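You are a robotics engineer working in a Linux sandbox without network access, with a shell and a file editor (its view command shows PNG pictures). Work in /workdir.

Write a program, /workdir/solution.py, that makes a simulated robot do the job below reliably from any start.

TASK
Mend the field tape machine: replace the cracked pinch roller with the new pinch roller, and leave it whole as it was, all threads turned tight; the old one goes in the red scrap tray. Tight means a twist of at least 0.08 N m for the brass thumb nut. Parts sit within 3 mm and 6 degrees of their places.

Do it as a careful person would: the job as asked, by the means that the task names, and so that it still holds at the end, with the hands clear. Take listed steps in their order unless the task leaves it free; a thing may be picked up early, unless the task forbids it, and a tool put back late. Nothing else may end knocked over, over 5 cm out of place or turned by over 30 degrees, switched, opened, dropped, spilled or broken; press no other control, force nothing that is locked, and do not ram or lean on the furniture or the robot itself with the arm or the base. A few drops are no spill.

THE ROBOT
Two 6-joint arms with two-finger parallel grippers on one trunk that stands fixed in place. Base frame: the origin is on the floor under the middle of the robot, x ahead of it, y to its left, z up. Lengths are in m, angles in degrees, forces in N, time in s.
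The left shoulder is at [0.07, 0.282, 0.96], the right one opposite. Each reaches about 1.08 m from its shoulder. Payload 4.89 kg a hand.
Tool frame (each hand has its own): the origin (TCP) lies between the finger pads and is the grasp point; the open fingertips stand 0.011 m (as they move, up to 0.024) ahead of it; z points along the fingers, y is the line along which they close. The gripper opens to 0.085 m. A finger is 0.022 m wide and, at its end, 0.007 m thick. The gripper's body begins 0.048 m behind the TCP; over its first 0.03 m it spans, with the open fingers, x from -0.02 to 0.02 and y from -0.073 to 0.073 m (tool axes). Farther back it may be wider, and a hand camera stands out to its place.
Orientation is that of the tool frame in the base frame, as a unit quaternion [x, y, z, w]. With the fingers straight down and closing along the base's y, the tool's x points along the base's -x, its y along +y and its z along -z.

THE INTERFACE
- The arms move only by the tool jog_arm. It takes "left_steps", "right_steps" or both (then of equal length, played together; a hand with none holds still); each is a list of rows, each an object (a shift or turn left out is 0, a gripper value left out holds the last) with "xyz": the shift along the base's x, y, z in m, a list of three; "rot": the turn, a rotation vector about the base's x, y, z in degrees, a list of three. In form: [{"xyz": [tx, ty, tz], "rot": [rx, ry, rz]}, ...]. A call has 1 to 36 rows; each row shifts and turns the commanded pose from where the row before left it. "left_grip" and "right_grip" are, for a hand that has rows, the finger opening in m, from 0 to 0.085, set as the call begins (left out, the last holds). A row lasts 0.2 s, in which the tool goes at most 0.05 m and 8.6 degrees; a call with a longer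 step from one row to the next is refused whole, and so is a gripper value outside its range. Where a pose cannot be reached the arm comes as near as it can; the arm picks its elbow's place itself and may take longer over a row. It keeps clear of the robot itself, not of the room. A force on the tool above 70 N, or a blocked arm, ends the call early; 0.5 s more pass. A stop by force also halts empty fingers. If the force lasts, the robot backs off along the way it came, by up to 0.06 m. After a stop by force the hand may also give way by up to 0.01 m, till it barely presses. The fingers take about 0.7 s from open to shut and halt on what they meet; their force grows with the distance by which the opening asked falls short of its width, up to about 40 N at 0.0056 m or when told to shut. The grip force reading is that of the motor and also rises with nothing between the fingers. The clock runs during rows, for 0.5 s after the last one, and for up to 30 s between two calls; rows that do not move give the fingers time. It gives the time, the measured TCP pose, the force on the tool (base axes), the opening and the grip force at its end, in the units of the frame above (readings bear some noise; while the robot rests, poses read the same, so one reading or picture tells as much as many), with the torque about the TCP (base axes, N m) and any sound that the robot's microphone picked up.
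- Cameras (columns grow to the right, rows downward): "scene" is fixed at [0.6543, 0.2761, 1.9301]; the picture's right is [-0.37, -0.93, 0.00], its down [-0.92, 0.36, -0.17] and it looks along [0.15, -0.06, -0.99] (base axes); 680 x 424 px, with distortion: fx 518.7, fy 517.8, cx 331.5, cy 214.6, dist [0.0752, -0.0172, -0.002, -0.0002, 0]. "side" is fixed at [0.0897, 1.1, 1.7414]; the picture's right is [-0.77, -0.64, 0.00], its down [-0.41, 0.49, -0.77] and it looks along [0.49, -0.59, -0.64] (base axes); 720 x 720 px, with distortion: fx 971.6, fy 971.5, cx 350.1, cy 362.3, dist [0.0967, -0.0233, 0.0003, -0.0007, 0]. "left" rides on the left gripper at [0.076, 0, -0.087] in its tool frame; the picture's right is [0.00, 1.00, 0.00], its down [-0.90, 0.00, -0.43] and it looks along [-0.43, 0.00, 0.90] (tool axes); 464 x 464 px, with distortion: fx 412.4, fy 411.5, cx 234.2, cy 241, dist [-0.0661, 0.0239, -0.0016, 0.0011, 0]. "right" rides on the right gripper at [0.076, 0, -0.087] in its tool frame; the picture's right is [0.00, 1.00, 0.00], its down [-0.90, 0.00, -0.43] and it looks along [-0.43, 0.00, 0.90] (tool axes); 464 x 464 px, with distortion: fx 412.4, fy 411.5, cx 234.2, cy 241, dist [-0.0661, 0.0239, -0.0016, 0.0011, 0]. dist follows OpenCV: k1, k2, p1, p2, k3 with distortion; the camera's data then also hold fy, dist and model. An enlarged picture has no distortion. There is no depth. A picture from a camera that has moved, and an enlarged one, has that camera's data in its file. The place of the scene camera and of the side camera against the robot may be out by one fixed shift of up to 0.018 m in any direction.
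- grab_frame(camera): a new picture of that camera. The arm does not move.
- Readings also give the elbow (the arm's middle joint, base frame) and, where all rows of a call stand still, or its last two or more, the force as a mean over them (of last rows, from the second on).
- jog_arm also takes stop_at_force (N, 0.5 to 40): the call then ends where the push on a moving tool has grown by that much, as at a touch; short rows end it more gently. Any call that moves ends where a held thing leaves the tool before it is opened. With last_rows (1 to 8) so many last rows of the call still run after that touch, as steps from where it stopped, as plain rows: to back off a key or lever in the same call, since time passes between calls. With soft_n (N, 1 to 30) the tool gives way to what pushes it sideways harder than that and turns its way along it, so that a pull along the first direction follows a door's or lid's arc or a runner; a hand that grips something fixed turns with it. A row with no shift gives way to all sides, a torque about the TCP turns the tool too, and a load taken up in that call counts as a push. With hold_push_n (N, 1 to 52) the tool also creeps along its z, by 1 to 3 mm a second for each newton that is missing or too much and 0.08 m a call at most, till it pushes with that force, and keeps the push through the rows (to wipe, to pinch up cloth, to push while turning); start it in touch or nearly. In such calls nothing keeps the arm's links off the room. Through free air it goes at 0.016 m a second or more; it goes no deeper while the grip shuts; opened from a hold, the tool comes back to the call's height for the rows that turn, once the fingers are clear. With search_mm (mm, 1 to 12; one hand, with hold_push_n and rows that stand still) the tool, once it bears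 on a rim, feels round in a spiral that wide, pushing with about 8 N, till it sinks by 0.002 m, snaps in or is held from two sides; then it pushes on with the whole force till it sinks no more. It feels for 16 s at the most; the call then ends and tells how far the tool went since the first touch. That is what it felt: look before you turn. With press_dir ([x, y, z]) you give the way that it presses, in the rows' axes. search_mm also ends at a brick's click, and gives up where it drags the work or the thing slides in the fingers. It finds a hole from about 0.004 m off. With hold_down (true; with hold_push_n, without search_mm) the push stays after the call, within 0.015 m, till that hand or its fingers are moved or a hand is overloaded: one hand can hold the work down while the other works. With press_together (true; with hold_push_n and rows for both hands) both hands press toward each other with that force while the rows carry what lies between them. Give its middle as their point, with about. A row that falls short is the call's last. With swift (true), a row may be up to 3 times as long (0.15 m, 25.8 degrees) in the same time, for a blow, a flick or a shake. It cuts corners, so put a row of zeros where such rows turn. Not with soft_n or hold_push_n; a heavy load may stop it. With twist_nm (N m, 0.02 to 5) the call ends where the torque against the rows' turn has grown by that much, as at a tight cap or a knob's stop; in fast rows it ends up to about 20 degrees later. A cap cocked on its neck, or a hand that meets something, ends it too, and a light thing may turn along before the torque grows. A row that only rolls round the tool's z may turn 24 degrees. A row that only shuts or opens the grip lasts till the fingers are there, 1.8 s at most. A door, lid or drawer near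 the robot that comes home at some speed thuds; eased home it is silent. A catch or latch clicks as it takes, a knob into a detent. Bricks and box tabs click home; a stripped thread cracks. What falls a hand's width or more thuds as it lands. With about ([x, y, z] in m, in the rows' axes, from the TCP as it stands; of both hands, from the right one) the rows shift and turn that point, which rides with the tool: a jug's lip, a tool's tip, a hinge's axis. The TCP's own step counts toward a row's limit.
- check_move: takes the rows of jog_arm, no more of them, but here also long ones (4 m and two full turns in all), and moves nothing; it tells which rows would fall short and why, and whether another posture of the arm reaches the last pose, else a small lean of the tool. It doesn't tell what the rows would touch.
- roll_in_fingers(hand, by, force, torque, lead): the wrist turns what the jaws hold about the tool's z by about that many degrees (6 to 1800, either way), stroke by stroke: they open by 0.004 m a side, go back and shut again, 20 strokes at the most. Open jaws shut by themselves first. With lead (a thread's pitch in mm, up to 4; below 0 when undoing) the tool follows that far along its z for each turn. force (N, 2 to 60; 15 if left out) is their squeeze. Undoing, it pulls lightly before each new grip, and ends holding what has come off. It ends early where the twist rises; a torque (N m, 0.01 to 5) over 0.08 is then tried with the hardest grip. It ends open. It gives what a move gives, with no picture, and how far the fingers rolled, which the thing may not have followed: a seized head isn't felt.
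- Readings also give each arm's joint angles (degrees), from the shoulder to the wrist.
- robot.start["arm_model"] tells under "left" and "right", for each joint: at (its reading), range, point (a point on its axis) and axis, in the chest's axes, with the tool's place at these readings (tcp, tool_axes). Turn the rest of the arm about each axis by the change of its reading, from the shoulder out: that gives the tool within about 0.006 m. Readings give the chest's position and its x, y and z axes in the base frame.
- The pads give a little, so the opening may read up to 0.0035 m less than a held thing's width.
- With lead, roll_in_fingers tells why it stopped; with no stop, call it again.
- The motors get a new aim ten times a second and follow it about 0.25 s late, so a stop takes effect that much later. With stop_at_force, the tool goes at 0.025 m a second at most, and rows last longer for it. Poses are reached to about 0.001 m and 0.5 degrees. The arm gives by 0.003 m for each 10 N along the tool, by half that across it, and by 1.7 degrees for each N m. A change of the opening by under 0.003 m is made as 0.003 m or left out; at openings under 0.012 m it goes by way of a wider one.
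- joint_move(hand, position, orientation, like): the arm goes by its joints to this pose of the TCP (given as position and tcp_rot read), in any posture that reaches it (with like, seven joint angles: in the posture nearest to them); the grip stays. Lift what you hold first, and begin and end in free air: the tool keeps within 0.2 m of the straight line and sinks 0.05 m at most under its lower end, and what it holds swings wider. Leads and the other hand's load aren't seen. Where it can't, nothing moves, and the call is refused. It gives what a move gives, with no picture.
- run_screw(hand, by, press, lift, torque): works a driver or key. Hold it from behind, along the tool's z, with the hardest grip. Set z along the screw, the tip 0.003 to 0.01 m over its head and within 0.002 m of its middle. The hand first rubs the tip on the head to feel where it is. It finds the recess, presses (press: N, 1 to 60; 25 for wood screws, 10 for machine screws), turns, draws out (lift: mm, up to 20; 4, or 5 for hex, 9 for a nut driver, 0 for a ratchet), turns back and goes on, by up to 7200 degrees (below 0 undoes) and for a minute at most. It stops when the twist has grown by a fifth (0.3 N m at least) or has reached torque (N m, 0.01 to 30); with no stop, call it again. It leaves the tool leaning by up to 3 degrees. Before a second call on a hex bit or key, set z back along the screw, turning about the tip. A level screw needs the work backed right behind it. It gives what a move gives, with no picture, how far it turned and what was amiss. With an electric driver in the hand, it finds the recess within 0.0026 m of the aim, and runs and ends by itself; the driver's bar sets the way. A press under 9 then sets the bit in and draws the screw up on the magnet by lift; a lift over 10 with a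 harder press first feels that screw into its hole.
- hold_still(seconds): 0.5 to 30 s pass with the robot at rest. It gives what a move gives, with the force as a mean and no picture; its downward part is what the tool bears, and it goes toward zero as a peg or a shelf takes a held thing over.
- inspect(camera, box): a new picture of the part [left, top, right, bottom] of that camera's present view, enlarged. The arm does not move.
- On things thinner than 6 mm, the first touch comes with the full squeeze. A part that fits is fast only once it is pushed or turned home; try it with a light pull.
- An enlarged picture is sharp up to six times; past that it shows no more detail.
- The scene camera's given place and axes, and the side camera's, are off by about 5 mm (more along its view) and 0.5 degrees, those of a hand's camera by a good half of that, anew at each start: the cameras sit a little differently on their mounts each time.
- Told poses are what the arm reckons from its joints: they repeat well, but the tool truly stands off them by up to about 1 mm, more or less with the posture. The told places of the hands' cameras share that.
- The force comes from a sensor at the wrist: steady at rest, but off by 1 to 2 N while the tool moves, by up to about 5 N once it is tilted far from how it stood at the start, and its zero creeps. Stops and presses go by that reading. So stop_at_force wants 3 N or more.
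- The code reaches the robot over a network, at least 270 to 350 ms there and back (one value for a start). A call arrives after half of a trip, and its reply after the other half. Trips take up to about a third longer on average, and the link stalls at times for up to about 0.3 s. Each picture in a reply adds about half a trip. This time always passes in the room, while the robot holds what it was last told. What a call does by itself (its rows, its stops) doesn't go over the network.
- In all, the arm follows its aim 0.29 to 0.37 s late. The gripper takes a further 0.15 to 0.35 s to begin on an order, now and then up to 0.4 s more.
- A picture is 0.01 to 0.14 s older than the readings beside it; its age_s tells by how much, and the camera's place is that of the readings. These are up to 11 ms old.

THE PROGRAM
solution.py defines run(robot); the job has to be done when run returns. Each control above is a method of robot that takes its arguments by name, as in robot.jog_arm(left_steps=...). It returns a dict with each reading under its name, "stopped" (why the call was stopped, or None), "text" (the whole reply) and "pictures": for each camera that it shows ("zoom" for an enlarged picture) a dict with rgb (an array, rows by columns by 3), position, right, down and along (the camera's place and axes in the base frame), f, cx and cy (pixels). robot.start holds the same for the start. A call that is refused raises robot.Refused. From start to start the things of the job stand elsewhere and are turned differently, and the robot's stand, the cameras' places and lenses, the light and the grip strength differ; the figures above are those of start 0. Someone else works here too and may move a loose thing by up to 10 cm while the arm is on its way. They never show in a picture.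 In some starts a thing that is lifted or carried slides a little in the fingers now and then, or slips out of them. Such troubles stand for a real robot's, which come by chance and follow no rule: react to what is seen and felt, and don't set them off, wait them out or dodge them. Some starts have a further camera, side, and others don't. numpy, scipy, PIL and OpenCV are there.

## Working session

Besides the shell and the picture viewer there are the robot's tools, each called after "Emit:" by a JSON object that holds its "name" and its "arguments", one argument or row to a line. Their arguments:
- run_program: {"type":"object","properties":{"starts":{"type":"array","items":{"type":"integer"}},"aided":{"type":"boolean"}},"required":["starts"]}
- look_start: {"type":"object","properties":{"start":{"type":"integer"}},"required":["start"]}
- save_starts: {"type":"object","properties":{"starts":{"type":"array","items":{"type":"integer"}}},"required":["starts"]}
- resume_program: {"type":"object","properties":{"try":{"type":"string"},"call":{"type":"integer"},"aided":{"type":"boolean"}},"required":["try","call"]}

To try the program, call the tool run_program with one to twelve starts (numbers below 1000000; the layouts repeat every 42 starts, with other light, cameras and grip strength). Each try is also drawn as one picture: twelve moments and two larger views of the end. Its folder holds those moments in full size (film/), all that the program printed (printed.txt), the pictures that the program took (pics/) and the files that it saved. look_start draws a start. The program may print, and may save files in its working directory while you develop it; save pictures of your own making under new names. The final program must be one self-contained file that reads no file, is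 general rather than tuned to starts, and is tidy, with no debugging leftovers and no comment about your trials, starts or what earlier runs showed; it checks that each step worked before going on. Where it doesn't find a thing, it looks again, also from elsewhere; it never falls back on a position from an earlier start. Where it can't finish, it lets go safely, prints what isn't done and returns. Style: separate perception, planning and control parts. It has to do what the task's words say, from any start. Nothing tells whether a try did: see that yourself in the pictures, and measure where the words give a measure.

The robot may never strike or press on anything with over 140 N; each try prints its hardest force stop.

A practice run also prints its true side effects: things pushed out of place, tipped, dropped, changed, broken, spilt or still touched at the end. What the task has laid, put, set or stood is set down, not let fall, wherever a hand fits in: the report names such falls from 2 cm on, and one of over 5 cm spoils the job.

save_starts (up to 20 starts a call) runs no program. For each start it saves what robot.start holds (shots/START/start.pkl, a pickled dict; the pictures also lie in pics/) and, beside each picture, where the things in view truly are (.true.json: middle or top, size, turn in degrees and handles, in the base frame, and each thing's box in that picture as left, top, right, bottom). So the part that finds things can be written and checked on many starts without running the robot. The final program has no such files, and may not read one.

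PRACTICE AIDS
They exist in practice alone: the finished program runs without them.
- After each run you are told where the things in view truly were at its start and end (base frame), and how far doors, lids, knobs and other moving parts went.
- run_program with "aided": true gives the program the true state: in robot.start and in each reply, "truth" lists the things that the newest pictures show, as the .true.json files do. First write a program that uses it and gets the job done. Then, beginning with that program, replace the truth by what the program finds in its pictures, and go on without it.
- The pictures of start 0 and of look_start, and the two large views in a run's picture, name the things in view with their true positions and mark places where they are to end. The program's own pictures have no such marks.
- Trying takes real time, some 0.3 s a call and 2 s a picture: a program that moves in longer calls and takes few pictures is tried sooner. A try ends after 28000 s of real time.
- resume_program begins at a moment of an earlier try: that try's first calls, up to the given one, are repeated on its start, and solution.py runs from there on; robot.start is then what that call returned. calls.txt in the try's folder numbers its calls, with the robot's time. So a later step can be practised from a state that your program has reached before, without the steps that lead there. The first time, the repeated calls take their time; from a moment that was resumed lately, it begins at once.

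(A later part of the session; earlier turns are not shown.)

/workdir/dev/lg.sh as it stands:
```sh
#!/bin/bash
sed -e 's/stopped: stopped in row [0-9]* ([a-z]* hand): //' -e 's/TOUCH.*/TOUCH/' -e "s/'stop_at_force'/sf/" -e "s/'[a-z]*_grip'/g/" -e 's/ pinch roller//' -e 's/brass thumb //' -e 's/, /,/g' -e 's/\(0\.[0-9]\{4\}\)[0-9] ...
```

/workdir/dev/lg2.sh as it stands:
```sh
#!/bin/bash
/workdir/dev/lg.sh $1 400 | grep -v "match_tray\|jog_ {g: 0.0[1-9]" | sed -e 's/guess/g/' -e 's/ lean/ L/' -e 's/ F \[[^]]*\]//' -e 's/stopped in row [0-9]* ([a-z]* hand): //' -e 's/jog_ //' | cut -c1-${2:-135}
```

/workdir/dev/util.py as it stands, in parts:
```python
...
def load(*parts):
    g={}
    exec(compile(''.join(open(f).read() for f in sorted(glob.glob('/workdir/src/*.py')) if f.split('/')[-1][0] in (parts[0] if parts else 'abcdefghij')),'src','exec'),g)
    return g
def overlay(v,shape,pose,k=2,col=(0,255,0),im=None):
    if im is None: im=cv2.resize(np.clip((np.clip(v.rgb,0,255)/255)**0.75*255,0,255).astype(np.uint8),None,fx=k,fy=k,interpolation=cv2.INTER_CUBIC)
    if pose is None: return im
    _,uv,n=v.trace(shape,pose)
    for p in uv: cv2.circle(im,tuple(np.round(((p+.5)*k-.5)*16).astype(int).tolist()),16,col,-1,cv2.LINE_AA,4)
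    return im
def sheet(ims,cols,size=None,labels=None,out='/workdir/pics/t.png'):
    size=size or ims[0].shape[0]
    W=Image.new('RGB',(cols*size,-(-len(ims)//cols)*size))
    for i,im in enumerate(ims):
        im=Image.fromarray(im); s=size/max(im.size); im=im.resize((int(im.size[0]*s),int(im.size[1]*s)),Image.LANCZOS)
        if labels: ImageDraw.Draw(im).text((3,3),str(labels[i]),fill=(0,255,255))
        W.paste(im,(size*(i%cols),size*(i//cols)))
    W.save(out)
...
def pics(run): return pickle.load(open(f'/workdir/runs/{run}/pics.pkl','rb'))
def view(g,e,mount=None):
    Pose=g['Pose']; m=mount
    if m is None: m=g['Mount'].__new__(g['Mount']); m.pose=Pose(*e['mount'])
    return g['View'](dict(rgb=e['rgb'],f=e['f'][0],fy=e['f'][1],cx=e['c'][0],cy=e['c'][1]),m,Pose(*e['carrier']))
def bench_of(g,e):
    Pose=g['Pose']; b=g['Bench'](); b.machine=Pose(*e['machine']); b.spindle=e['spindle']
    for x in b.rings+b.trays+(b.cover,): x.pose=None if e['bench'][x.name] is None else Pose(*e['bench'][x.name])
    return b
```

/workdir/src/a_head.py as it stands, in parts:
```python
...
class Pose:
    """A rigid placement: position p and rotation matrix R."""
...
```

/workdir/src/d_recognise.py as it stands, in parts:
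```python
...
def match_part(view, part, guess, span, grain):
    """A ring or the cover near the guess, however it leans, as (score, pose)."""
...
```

```bash
cd /workdir && for s in 24 26; do echo == $s; dev/lg2.sh 019_start$s | sed -n '/DROP edge new/,$p' | grep -v "q 0.[0-3].*MISSED" | head -12; done; echo == 27;  dev/lg2.sh 019_start27 | grep -v "q 0.[0-3].*MISSED" | grep "DROP\|plan_\|==\|MISSED" | sed -n '5,$p' | cut -c1-110; python - <<'E'
import sys; sys.path.insert(0,'dev')
from util import *
G=load('abcdefgh'); globals().update(G)
ims=[];lab=[]
for run,idx in (('019_start22',(33,38,52,53)),('019_start20',(34,35,36,38))):
  P=pics(run)
  for i in idx:
    e=P[i]; v=view(G,e); b=bench_of(G,e); r=[r for r in b.rings if r.name==e['part']][0]
    s,p=match_part(v,r,Pose(*e['guess']),.008,.0008)
    ims.append(overlay(v,r.shape,p,k=1)); lab.append('%d %.2f'%(i,s))
sheet(ims,4,360,lab)
E
```

```text
== 24
 692.0 DROP edge new plate yaw 30 t0 40
 715.8 sight #70 r new  q 0.40/0.06 MISSED g [-25.2,-321.7,-56.5] truly [-6.6,-8.0,16.4] 90
 731.9 sight #73 l new  q 0.61/0.47 OK g [-6.5,-8.5,16.5] shift [0.0,0.7,0.0] L 90.0 err [0.1,0.2,0.1] tilt 90
 731.9 == fit the new roller
 731.9 plan_pickup None
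 742.4 sight #78 l new  q 0.60/0.02 MISSED g [-6.6,-51.5,19.5] truly [-6.6,-8.0,16.4] 90
 760.8 sight #82 r new  q 0.40/-0.07 MISSED g [-61.5,-330.1,-62.5] truly [-6.6,-8.0,16.4] 90
 777.1 sight #86 l new  q 0.57/0.43 OK g [-6.0,-7.9,16.5] shift [-0.3,0.2,0.0] L 90.0 err [0.2,0.3,0.1] tilt 90
 822.2 sight #99 l new  q 0.56/0.39 OK g [-6.5,-7.6,16.5] shift [0.3,-0.0,0.0] L 90.0 err [0.3,0.4,0.1] tilt 90
 832.8 sight #104 l new  q 0.61/0.12 MISSED g [-4.7,-51.6,19.5] truly [-6.6,-8.0,16.4] 90
 851.3 sight #110 r new  q 0.40/-0.18 MISSED g [-46.0,-317.2,-56.5] truly [-6.6,-8.0,16.4] 90
 867.5 sight #112 l new  q 0.60/0.47 OK g [-7.1,-7.6,16.5] shift [0.6,-0.3,0.0] L 90.0 err [0.0,0.1,0.1] tilt 90
== 26
 585.6 DROP edge new plate yaw -60 t0 40
 591.5 sight #49 l new  q 0.69/0.11 MISSED g [-4.7,-52.8,19.5] truly [-9.2,-10.9,16.2] 90
 609.4 sight #53 r new  q 0.47/0.33 OK g [51.2,-403.4,-44.5] shift [8.0,-10.5,-10.7] L 87.7 err [67.3,-403.1,-71.5] tilt 90
 609.4 == fit the new roller
 609.4 plan_pickup None
 625.3 sight #56 r new  q 0.82/0.76 MISSED g [48.3,-411.3,-50.0] truly [-9.2,-10.9,16.2] 90
 636.0 sight #62 r new  q 0.48/0.33 OK g [50.4,-401.8,-44.5] shift [8.6,-12.3,-10.8] L 87.9 err [67.1,-403.3,-71.5] tilt 90
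 652.2 sight #66 r new  q 0.83/0.78 MISSED g [47.4,-410.1,-50.0] truly [-9.2,-10.9,16.2] 90
 663.1 sight #71 r new  q 0.49/0.33 OK g [51.7,-404.1,-44.5] shift [7.7,-9.9,-11.1] L 88.1 err [67.5,-403.3,-71.8] tilt 90
 679.5 sight #74 r new  q 0.83/0.72 MISSED g [48.1,-410.4,-50.0] truly [-9.2,-10.9,16.2] 90
 690.3 sight #79 r new  q 0.47/0.34 OK g [51.7,-404.9,-44.5] shift [7.4,-9.0,-10.6] L 88.0 err [67.2,-403.2,-71.3] tilt 90
 706.1 sight #82 r new  q 0.81/0.72 MISSED g [48.1,-410.6,-50.0] truly [-9.2,-10.9,16.2] 90
== 27
 178.2 == undo the thumb nut
 409.7 == lay the thumb nut aside
 411.5 plan_carry plate yaw -0 tilt 0.4
 418.0 plan_carry plate yaw -0 tilt 0.2
 428.6 == lay the collar aside
 428.6 plan_pickup left yaw -0 tilt 0.0
 444.9 plan_carry plate yaw -0 tilt -0.1
 458.4 == edge cracked
 458.4 plan_pickup left yaw -0 tilt 0.0
 475.7 plan_carry spare tray yaw -0 tilt 0.3
 481.0 plan_carry spare tray yaw -0 tilt 0.2
 518.0 DROP edge cracked reel yaw 60 t0 40
 524.1 == put the cracked roller in the scrap tray
 524.1 plan_pickup right yaw 60 tilt 20.0
 543.0 plan_pickup right yaw 61 tilt 25.0
 553.3 plan_carry spare tray yaw -0 tilt -40.0
 568.6 plan_pickup right yaw -0 tilt 0.0
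 583.9 plan_carry scrap tray yaw -0 tilt 0.5
 604.1 == edge new
 643.7 DROP edge new plate yaw -60 t0 40
 695.4 == fit the new roller
 695.4 plan_pickup right yaw -60 tilt 20.0
 713.4 plan_pickup left yaw -60 tilt -30.0
 725.5 plan_pickup right yaw -60 tilt 25.0
 735.5 plan_pickup left yaw -59 tilt -30.0
 745.6 plan_pickup right yaw -60 tilt 20.0
 755.5 plan_pickup left yaw -61 tilt -30.0
 765.8 plan_pickup right yaw -60 tilt 20.0
 776.0 plan_pickup right yaw -60 tilt -25.0
 787.5 plan_carry spare tray yaw -0 tilt 40.0
 812.0 plan_pickup left yaw -0 tilt 0.0
 836.6 plan_carry spindle yaw -0 tilt 0.2
 841.7 plan_carry spindle yaw -0 tilt 0.3
 864.9 == edge roller collar
 864.9 plan_pickup left yaw -0 tilt 0.0
 880.2 plan_carry spare tray yaw -0 tilt 0.1
 923.3 DROP edge roller collar plate yaw 60 t0 20
 929.7 sight #92 l roller collar  q 0.60/0.29 MISSED g [-19.4,50.6,18.0]
 929.7 == fit the collar
 929.7 plan_pickup left yaw -90 tilt 0.0
 953.3 plan_carry spindle yaw -0 tilt -0.2
 958.8 plan_carry spindle yaw -0 tilt -0.1
 974.7 == edge nut
 974.7 plan_pickup left yaw -0 tilt 0.0
 988.6 plan_carry spare tray yaw -0 tilt 0.4
 995.1 plan_carry spare tray yaw -0 tilt 0.8
1031.7 DROP edge nut deck yaw -60 t0 40
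1037.8 sight #104 l nut  q 0.55/0.01 MISSED g [-8.8,-39.1,33.5]
1056.0 sight #111 r nut  q 0.66/-0.02 MISSED g [34.0,-370.6,-41.6]
1070.8 sight #115 l nut  q 0.59/0.12 MISSED g [-9.1,-38.1,33.5]
1070.8 sight #117 l nut  q 0.45/0.12 MISSED g [205.3,-177.4,-65.6]
1082.1 sight #121 l nut  q 0.45/0.17 MISSED g [-2.6,115.1,19.0]
1082.1 sight #123 l nut  q 0.52/0.43 MISSED g [-6.4,-30.9,33.5]
1082.1 sight #124 l nut  q 0.48/-0.03 MISSED g [227.1,-91.2,-65.6]
1122.8 == fit the thumb nut
1122.8 plan_pickup left yaw -0 tilt -5.0
1141.5 plan_pickup right yaw -60 tilt -25.0
1168.5 plan_carry spare tray yaw -0 tilt 40.0
1202.4 plan_pickup left yaw -75 tilt 0.0
1218.3 plan_pickup left yaw -0 tilt 0.0
1230.6 plan_carry spindle yaw -0 tilt 0.2
1235.7 plan_carry spindle yaw -0 tilt 0.4
1259.5 plan_carry spindle yaw -30 tilt 0.4
1262.6 plan_carry spindle yaw -30 tilt 1.4
1274.0 == tighten the thumb nut
1472.8 == put the cover back
```

View /workdir/pics/t.png

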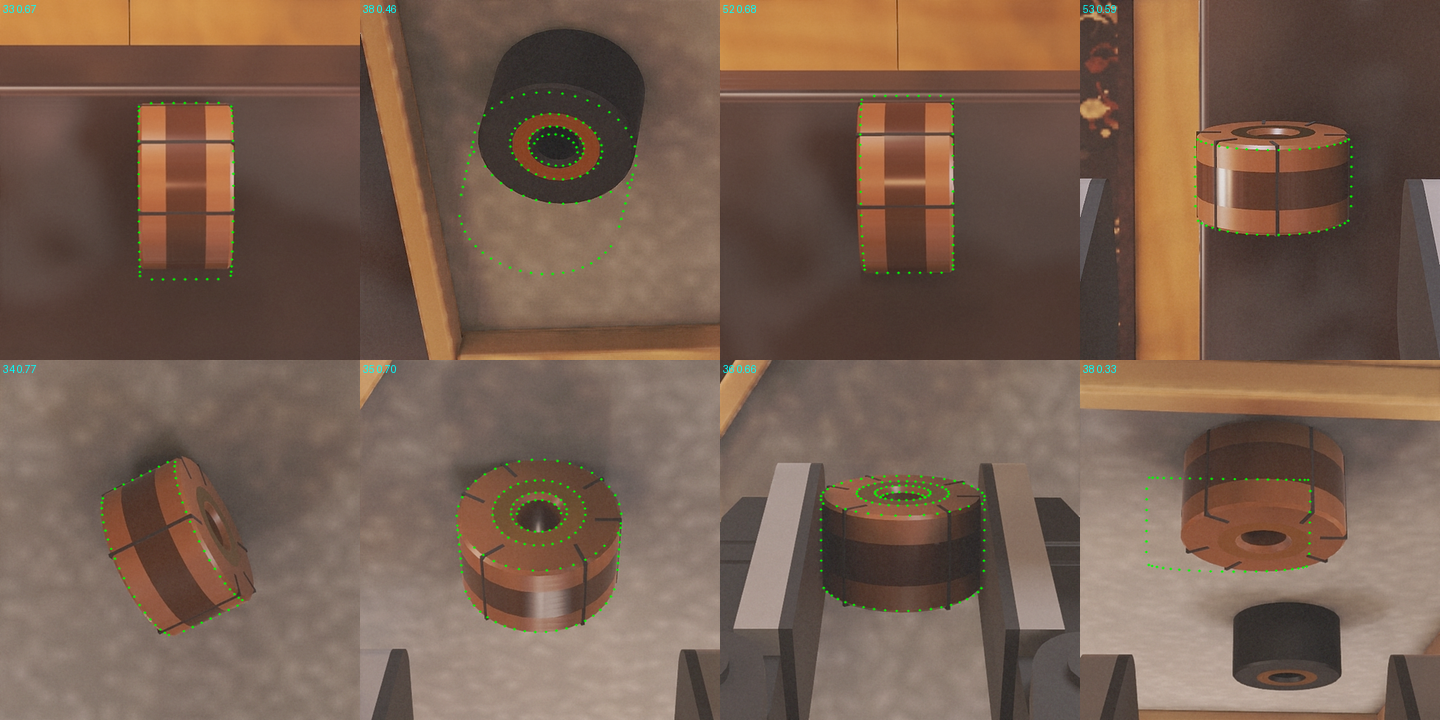

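```bash
cd /workdir && ls runs/019_start27 runs/019_start27/film; dev/lg2.sh 019_start27 | tail -14; dev/lg2.sh 019_start27 | sed -n '/take the cover off/,/find the spindle/p' | grep -v "q 0.[0-3].*MISSED" | head -20
```

```text
runs/019_start27:
calls.txt
film
film.png
log.txt
pics
pics.pkl
printed.txt
solution.py

runs/019_start27/film:
00_0s.png
01_34s.png
02_62s.png
03_109s.png
04_162s.png
05_270s.png
06_511s.png
07_637s.png
08_886s.png
09_1218s.png
10_1352s.png
11_1534s.png
1497.3   l {} [0.7099,0.1549,0.9259] op 0.0468 hardest press of base,trunk or arm so far: 77 N stops so far: 1
1497.3 sight #162 l head cover held q 0.74/0.09 OK g [-1.1,0.0,48.8] shift [-0.2,-0.0,0.0] L 0.3 err [-0.2,1.1,-0.2] tilt 0
1500.2   l {} [0.71,0.1548,0.926] op 0.0468 hardest press of base,trunk or arm so far: 77 N stops so far: 1
1504.6   l {sf: 5} [0.7108,0.1551,0.8785] op 0.0468 hardest press of base,trunk or arm so far: 77 N stops so far: 1 TOUCH
1508.7   l {} [0.7108,0.1551,0.9079] op 0.058 hardest press of base,trunk or arm so far: 77 N stops so far: 1
1508.7 sight #163 l head cover  q 0.94/0.87 OK g [-0.3,0.3,1.4] shift [-0.2,0.1,-0.4] L 0.6 err [-0.3,0.4,-1.0] tilt 0
1514.1   l {} [0.7103,0.1544,0.9091] op 0.058 hardest press of base,trunk or arm so far: 77 N stops so far: 1
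1516.1   l {g: 0.0} [0.7103,0.1544,0.9092] op 0.0 hardest press of base,trunk or arm so far: 77 N stops so far: 1
1518.8   l {sf: 3.5} [0.7101,0.1545,0.8997] op 0.0 hardest press of base,trunk or arm so far: 77 N stops so far: 1 TOUCH
1522.2   l {'hold_push_n': 20} [0.7102,0.1548,0.8983] op 0.0 heard: snap hardest press of base,trunk or arm so far: 77 N stops so far: 
1524.8   l {} [0.7112,0.1545,0.9041] op 0.0 hardest press of base,trunk or arm so far: 77 N stops so far: 1
1527.0   l {} [0.7113,0.155,0.9095] op 0.0 hardest press of base,trunk or arm so far: 77 N stops so far: 1
1529.9   l {sf: 3.5} [0.7113,0.1552,0.8986] op 0.0 hardest press of base,trunk or arm so far: 77 N stops so far: 1 TOUCH
1533.8   l {} [0.5506,0.3304,1.0999] op 0.0 hardest press of base,trunk or arm so far: 77 N stops so far: 1
  69.8 == take the cover off
  86.8 sight #9 l head cover  q 0.95/0.91 OK g [0.0,0.0,0.0] shift [-0.2,0.4,-0.0] L 0.4 err [-0.3,0.4,-1.0] tilt 0
  93.3   l {sf: 7} [0.7104,0.1562,0.8776] op 0.058
  96.1   l {g: 0.0} [0.7109,0.1561,0.8778] op 0.0468
  96.1 sight #10 l head cover held q 0.79/0.09 OK g [-0.2,0.4,-0.0] shift [-0.4,-0.4,0.0] L 0.2 err [-0.5,0.1,-1.0] tilt 0
  99.8   l {} [0.7104,0.1566,0.8936] op 0.0468 heard: pop
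 101.8   l {} [0.7107,0.1564,0.9241] op 0.0361 the held thing left the tool; the commanded pose is now the measured one
 110.9 sight #12 l head cover  q 0.93/0.90 OK g [-11.2,-3.7,14.3] shift [-0.7,0.1,0.6] L 6.3 err [-9.5,-3.7,12.7] tilt 0
 125.7 sight #13 l head cover  q 0.89/0.58 OK g [-11.9,-3.6,14.9] shift [1.6,2.4,-8.7] L 13.5 err [-5.1,-1.1,3.6] tilt 0
 128.6 sight #14 l head cover  q 0.94/0.89 OK g [-10.4,-1.2,6.2] shift [9.6,1.8,-5.1] L 0.6 err [-0.6,0.7,-0.9] tilt 0
 133.0 sight #15 l head cover  q 0.94/0.87 OK g [-0.7,0.7,1.1] shift [0.6,-0.3,-0.1] L 0.4 err [-0.3,0.4,-1.0] tilt 0
 139.5   l {sf: 7} [0.7104,0.1541,0.8779] op 0.0577
 141.8   l {g: 0.0} [0.7104,0.154,0.878] op 0.0468
 147.2 sight #16 l head cover held q 0.83/0.67 OK g [0.0,0.7,46.7] shift [-0.5,0.1,-3.3] L 0.7 err [-0.6,0.7,-0.7] tilt 0
 152.6 sight #17 l head cover held q 0.96/0.84 OK g [95.4,74.4,48.3] shift [0.2,0.0,-2.4] L 0.4 err [0.5,0.5,-0.2] tilt 0
 155.5 sight #18 l head cover held q 0.97/0.85 OK g [95.5,74.2,48.2] shift [0.0,-0.1,0.0] L 0.4 err [0.5,0.2,-0.9] tilt 0
 162.2   l {sf: 4} [0.8055,0.2285,0.8961] op 0.0468 TOUCH
 166.2 sight #19 l head cover  q 0.98/0.90 OK g [95.8,73.7,13.4] shift [-0.2,0.1,0.0] L 0.4 err [0.4,0.8,-0.7] tilt 0
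 166.2 == find the spindle
```

View /workdir/runs/019_start27/film.png

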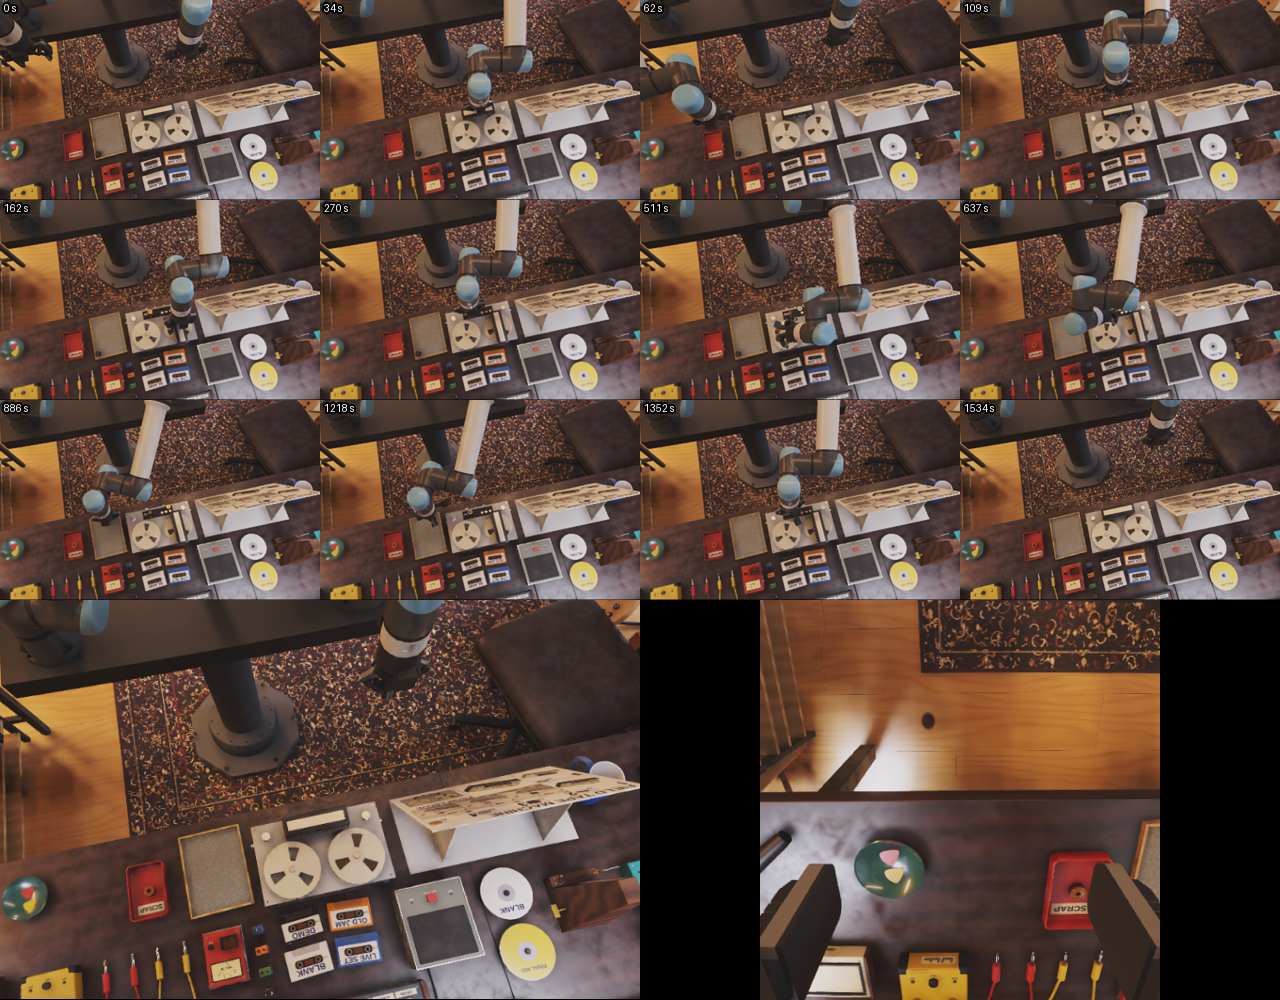

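```bash
cd /workdir && dev/lg.sh 019_start27 250 | grep -v "q 0.[0-3].*MISSED" | grep -B5 -A2 -m1 "hardest press"; grep -l "hardest press" runs/01[6-9]*/log.txt; dev/lg2.sh 019_start27 110 | sed -n '/DROP edge nut/,/== tighten/p' | grep -v "q 0.[0-3].*MISSED\|{} " | sed 's/hardest.*//' | tail -32
```

```text
 893.3   l jog_ {g: 0.0320} [0.6808,-0.0796,0.7869] F [-0.1,0.5,0.6] op 0.0316
 895.7 sight #89 l roller collar  q 0.88/-9.00 OK guess [-30.0,-234.8,-64.8] shift [0.1,0.4,-0.2] lean 0.0
 899.1 sight #90 l roller collar  q 0.91/-9.00 OK guess [-30.0,-234.5,-65.0] shift [0.1,-0.3,0.0] lean 0.0
 905.7   l jog_ {sf: 7} [0.676,-0.0794,0.789] F [0.1,-0.6,0.7] op 0.0316
 907.4   l jog_ {g: 0.0} [0.676,-0.0795,0.789] F [0.4,-0.6,1.0] op 0.0207
 919.2   l jog_ {sf: 4} [0.7182,0.1652,0.9137] F [-1.1,2.2,-2.5] op 0.0207 the left wrist leant on something,up to 77 N hardest press of base,trunk or arm so far: 77 N stops so far: 1 stopped in row 17 (left hand): the arm was blocked (hand on someth
 920.8   l jog_ {g: 0.0320} [0.7177,0.1659,0.9139] F [-1.7,1.9,-1.5] op 0.0316 the left wrist leant on something,up to 15 N hardest press of base,trunk or arm so far: 77 N stops so far: 1
 923.3   l jog_ {} [0.7178,0.1667,0.9424] F [-1.4,1.7,-2.0] op 0.0316 the left wrist leant on something,up to 10 N hardest press of base,trunk or arm so far: 77 N stops so far: 1
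runs/019_start27/log.txt
1122.8 plan_pickup left yaw -0 tilt -5.0
1141.5 sight #140 l nut  q 0.71/0.31 OK g [-4.6,-93.1,9.4] shift [-0.1,0.6,0.0] L 90.0 err [0.2,-0.4,-0.1] til
1141.5 plan_pickup right yaw -60 tilt -25.0
1158.1 sight #141 r nut  q 0.47/-9.00 OK g [-4.7,-92.5,9.4] shift [0.0,1.2,0.0] L 90.0 err [0.3,0.8,-0.1] tilt
1164.7   r {sf: 7} [0.7104,0.0605,0.8588] op 0.0305 
1166.5   r {g: 0.0} [0.7105,0.0605,0.8589] op 0.0188 
1168.5 sight #142 r nut held q 0.63/-9.00 OK g [-4.6,-91.5,21.6] shift [3.3,-0.6,-4.5] L 83.8 err [0.6,-0.9,-5
1168.5 plan_carry spare tray yaw -0 tilt 40.0
1174.2 sight #143 r nut held q 0.59/-9.00 OK g [-30.0,-233.1,-48.9] shift [-11.5,-0.2,1.2] L 24.1 err [-6.8,0.
1177.0 sight #144 r nut held q 0.65/-9.00 OK g [-29.8,-233.5,-47.7] shift [-0.9,0.9,0.0] L 25.1 err [-7.8,1.6,
1182.5   r {sf: 4} [0.6723,-0.0581,0.7862] op 0.0188 
1202.4 sight #148 r nut  q 0.72/0.58 OK g [-27.4,-211.7,-64.0] shift [-0.9,-0.4,0.0] L 0.0 err [-0.4,1.1,-0.5]
1202.4 plan_pickup left yaw -75 tilt 0.0
1218.3 sight #149 l nut  q 0.72/-9.00 OK g [-28.3,-212.1,-64.0] shift [0.3,-1.1,0.0] L 0.0 err [-0.1,-0.1,-0.5
1218.3 plan_pickup left yaw -0 tilt 0.0
1226.9   l {sf: 7} [0.6817,-0.0584,0.7892] op 0.03 
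1228.5   l {g: 0.0} [0.6817,-0.0584,0.7892] op 0.0185 
1230.6 sight #150 l nut held q 0.71/-9.00 OK g [-27.9,-213.2,-52.5] shift [-0.1,-0.3,0.2] L 0.2 err [-0.3,-0.3
1230.6 plan_carry spindle yaw -0 tilt 0.2
1235.7 sight #151 l nut held q 0.72/-9.00 OK g [-4.2,-36.8,57.3] shift [-0.2,0.0,0.3] L 0.6 err [-0.5,0.4,0.0]
1235.7 plan_carry spindle yaw -0 tilt 0.4
1241.2   l {sf: 5} [0.7058,0.1191,0.8944] op 0.0179 
1246.9   l {'hold_push_n': 8,'search_mm': 3} [0.7053,0.1193,0.8944] op 0.0179 the left tool went since the fir
1255.8   l {'hold_push_n': 20,'search_mm': 3} [0.7058,0.1197,0.8942] op 0.0179 the left tool went since the fi
1257.5   l {sf: 5} [0.7058,0.1197,0.8943] op 0.0179 
1259.5 plan_carry spindle yaw -30 tilt 0.4
1262.6 sight #152 l nut held q 0.71/-9.00 OK g [-2.2,-35.7,51.7] shift [0.6,-0.3,-0.5] L 1.4 err [0.3,0.2,-0.4
1262.6 plan_carry spindle yaw -30 tilt 1.4
1268.2   l {sf: 5} [0.7063,0.1198,0.8943] op 0.0179 
1270.0   l {sf: 5} [0.7063,0.1198,0.8943] op 0.0179 
1274.0 sight #153 l nut  q 0.68/-9.00 OK g [-2.8,-36.2,41.1] shift [-0.1,0.2,-0.6] L 0.8 err [0.0,0.1,-0.0] ti
1274.0 == tighten the thumb nut
```

```bash
cd /workdir && for r in 016_start0 016_start21 018_start13 018_start25 018_start15 018_start16 018_start17 018_start18 019_start27; do echo == $r; dev/lg.sh $r 300 | sed -n '/fit the thumb nut/,/== tighten/p' | tac | sed '/sight.*held/q' | tac | grep -v "{g:\|{} \|plan_\|==" | sed -e 's/hardest press of base,trunk or arm so far: 77 N stops so far: 1//' -e 's/the left tool went since the first touch//' -e 's/jog_//' -e 's/F \[[^]]*\]//' -e 's/shift \[[^]]*\]//' | cut -c1-140; done;  dev/lg.sh 019_start27 400 | grep "^124[0-9]\|^125[0-9]" | sed -e 's/hardest press of base,trunk or arm so far: 77 N stops so far: 1//'
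```

```text
== 016_start0
 586.4 sight #45 l nut held q 0.77 OK guess [-2.6,-35.9,51.8]  lean 1.6 err [0.2,0.5,0.3] tilt 1
 591.9   l  {sf: 5} [0.8096,0.1691,0.8917]  op 0.0185 stopped in row 9 (left hand): TOUCH
 593.7   l  {sf: 5} [0.8096,0.1691,0.8918]  op 0.0185 stopped in row 5 (left hand): TOUCH
 597.7 sight #46 l nut  q 0.73 OK guess [-2.9,-36.4,40.9]  lean 0.4 err [0.1,-0.0,0.3] tilt 0
== 016_start21
 621.9 sight #53 l nut held q 0.68 OK guess [-3.7,-35.5,54.6]  lean 0.4 err [0.1,0.5,-0.6] tilt 0
 627.5   l  {sf: 5} [0.8572,0.069,0.8911]  op 0.0189 stopped in row 10 (left hand): TOUCH
 629.4   l  {sf: 5} [0.8573,0.0691,0.8911]  op 0.0189 stopped in row 5 (left hand): TOUCH
 633.5 sight #54 l nut  q 0.69 OK guess [-3.4,-36.1,41.0]  lean 0.4 err [0.2,0.0,-0.5] tilt 0
== 018_start13
 755.7 sight #73 l nut held q 0.70/-9.00 OK guess [-3.0,-35.9,54.6]  lean 0.5 err [-0.0,0.4,-0.9] tilt 0
 761.5   l  {sf: 5} [0.8576,0.1192,0.8917]  op 0.018 stopped in row 10 (left hand): TOUCH
 763.3   l  {sf: 5} [0.8575,0.1192,0.8917]  op 0.018 stopped in row 5 (left hand): TOUCH
 767.2 sight #74 l nut  q 0.72/-9.00 OK guess [-3.0,-36.1,40.6]  lean 0.3 err [-0.3,0.3,0.6] tilt 0
== 018_start25
 699.9 sight #62 l nut held q 0.73/-9.00 OK guess [-3.0,-35.6,54.1]  lean 0.6 err [-0.3,-0.4,0.6] tilt 0
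 705.5   l  {sf: 5} [0.8596,0.169,0.8921]  op 0.0183 stopped in row 9 (left hand): TOUCH
 707.3   l  {sf: 5} [0.8595,0.1691,0.8921]  op 0.0183 stopped in row 5 (left hand): TOUCH
 711.3 sight #63 l nut  q 0.63/-9.00 OK guess [-3.2,-36.0,41.4]  lean 0.6 err [0.2,0.1,0.7] tilt 0
== 018_start15
 579.0 sight #48 l nut held q 0.68/-9.00 OK guess [-3.3,-36.1,54.8]  lean 0.1 err [-0.1,0.0,-0.3] tilt 0
 584.5   l  {sf: 5} [0.7587,0.2194,0.8904]  op 0.018 stopped in row 10 (left hand): TOUCH
 586.3   l  {sf: 5} [0.7587,0.2194,0.8904]  op 0.018 stopped in row 5 (left hand): TOUCH
 590.4 sight #49 l nut  q 0.74/-9.00 OK guess [-3.7,-35.7,41.3]  lean 0.5 err [0.2,0.3,-1.5] tilt 0
== 018_start16
 699.8 sight #59 l nut held q 0.71/-9.00 OK guess [-3.7,-35.8,54.6]  lean 1.3 err [-1.1,0.2,-0.6] tilt 1
 705.4   l  {sf: 5} [0.7586,0.1692,0.8914]  op 0.0184 stopped in row 10 (left hand): TOUCH
 707.3   l  {sf: 5} [0.7586,0.1693,0.8914]  op 0.0184 stopped in row 5 (left hand): TOUCH
 711.3 sight #60 l nut  q 0.72/-9.00 OK guess [-2.8,-35.7,41.3]  lean 0.5 err [-0.4,-0.1,-0.4] tilt 0
== 018_start17
 716.7 sight #69 l nut held q 0.71/-9.00 OK guess [-2.7,-36.6,54.5]  lean 0.7 err [-0.0,-0.6,0.1] tilt 0
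 722.1   l  {sf: 5} [0.7594,0.2191,0.8912]  op 0.018 stopped in row 9 (left hand): TOUCH
 724.0   l  {sf: 5} [0.7594,0.2191,0.8912]  op 0.018 stopped in row 5 (left hand): TOUCH
 727.8 sight #70 l nut  q 0.77/-9.00 OK guess [-2.5,-35.9,40.8]  lean 0.4 err [-0.2,0.2,0.8] tilt 0
== 018_start18
 668.0 sight #61 l nut held q 0.64/-9.00 OK guess [-3.9,-35.9,55.3]  lean 0.5 err [-0.4,-0.2,-0.3] tilt 1
 673.8   l  {sf: 5} [0.806,0.2188,0.8913]  op 0.0179 stopped in row 10 (left hand): TOUCH
 675.6   l  {sf: 5} [0.806,0.2188,0.8913]  op 0.0179 stopped in row 5 (left hand): TOUCH
 679.4 sight #62 l nut  q 0.68/-9.00 OK guess [-3.6,-35.9,40.8]  lean 0.7 err [-0.1,-0.2,-0.1] tilt 0
== 019_start27
1262.6 sight #152 l nut held q 0.71/-9.00 OK guess [-2.2,-35.7,51.7]  lean 1.4 err [0.3,0.2,-0.4] tilt 1
1268.2   l  {sf: 5} [0.7063,0.1198,0.8943]  op 0.0179  stopped in row 10 (left hand): TOUCH
1270.0   l  {sf: 5} [0.7063,0.1198,0.8943]  op 0.0179  stopped in row 5 (left hand): TOUCH
1274.0 sight #153 l nut  q 0.68/-9.00 OK guess [-2.8,-36.2,41.1]  lean 0.8 err [0.0,0.1,-0.0] tilt 0
1241.2   l jog_ {sf: 5} [0.7058,0.1191,0.8944] F [-0.8,1.3,-1.3] op 0.0179  stopped in row 9 (left hand): TOUCH
1246.9   l jog_ {'hold_push_n': 8,'search_mm': 3} [0.7053,0.1193,0.8944] F [1.5,0.1,1.8] op 0.0179 the left tool went since the first touch: [-0.0009,0.0006,0.0001]  stopped in row 1 (left hand): it sank and bears again,or is held from two sides; the commanded pose is now th
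1255.8   l jog_ {'hold_push_n': 20,'search_mm': 3} [0.7058,0.1197,0.8942] F [-0.1,0.6,2.4] op 0.0179 the left tool went since the first touch: [0.0008,0.0005,-0.0003]  stopped in row 1 (left hand): it sank and bears again,or is held from two sides; the commanded pose is now th
1257.5   l jog_ {sf: 5} [0.7058,0.1197,0.8943] F [-0.3,0.4,1.4] op 0.0179  stopped in row 4 (left hand): TOUCH
1259.5   l jog_ {} [0.7063,0.1197,0.9109] F [0.2,0.7,0.5] op 0.0179 
1259.5 plan_carry spindle yaw -30 tilt 0.4
```

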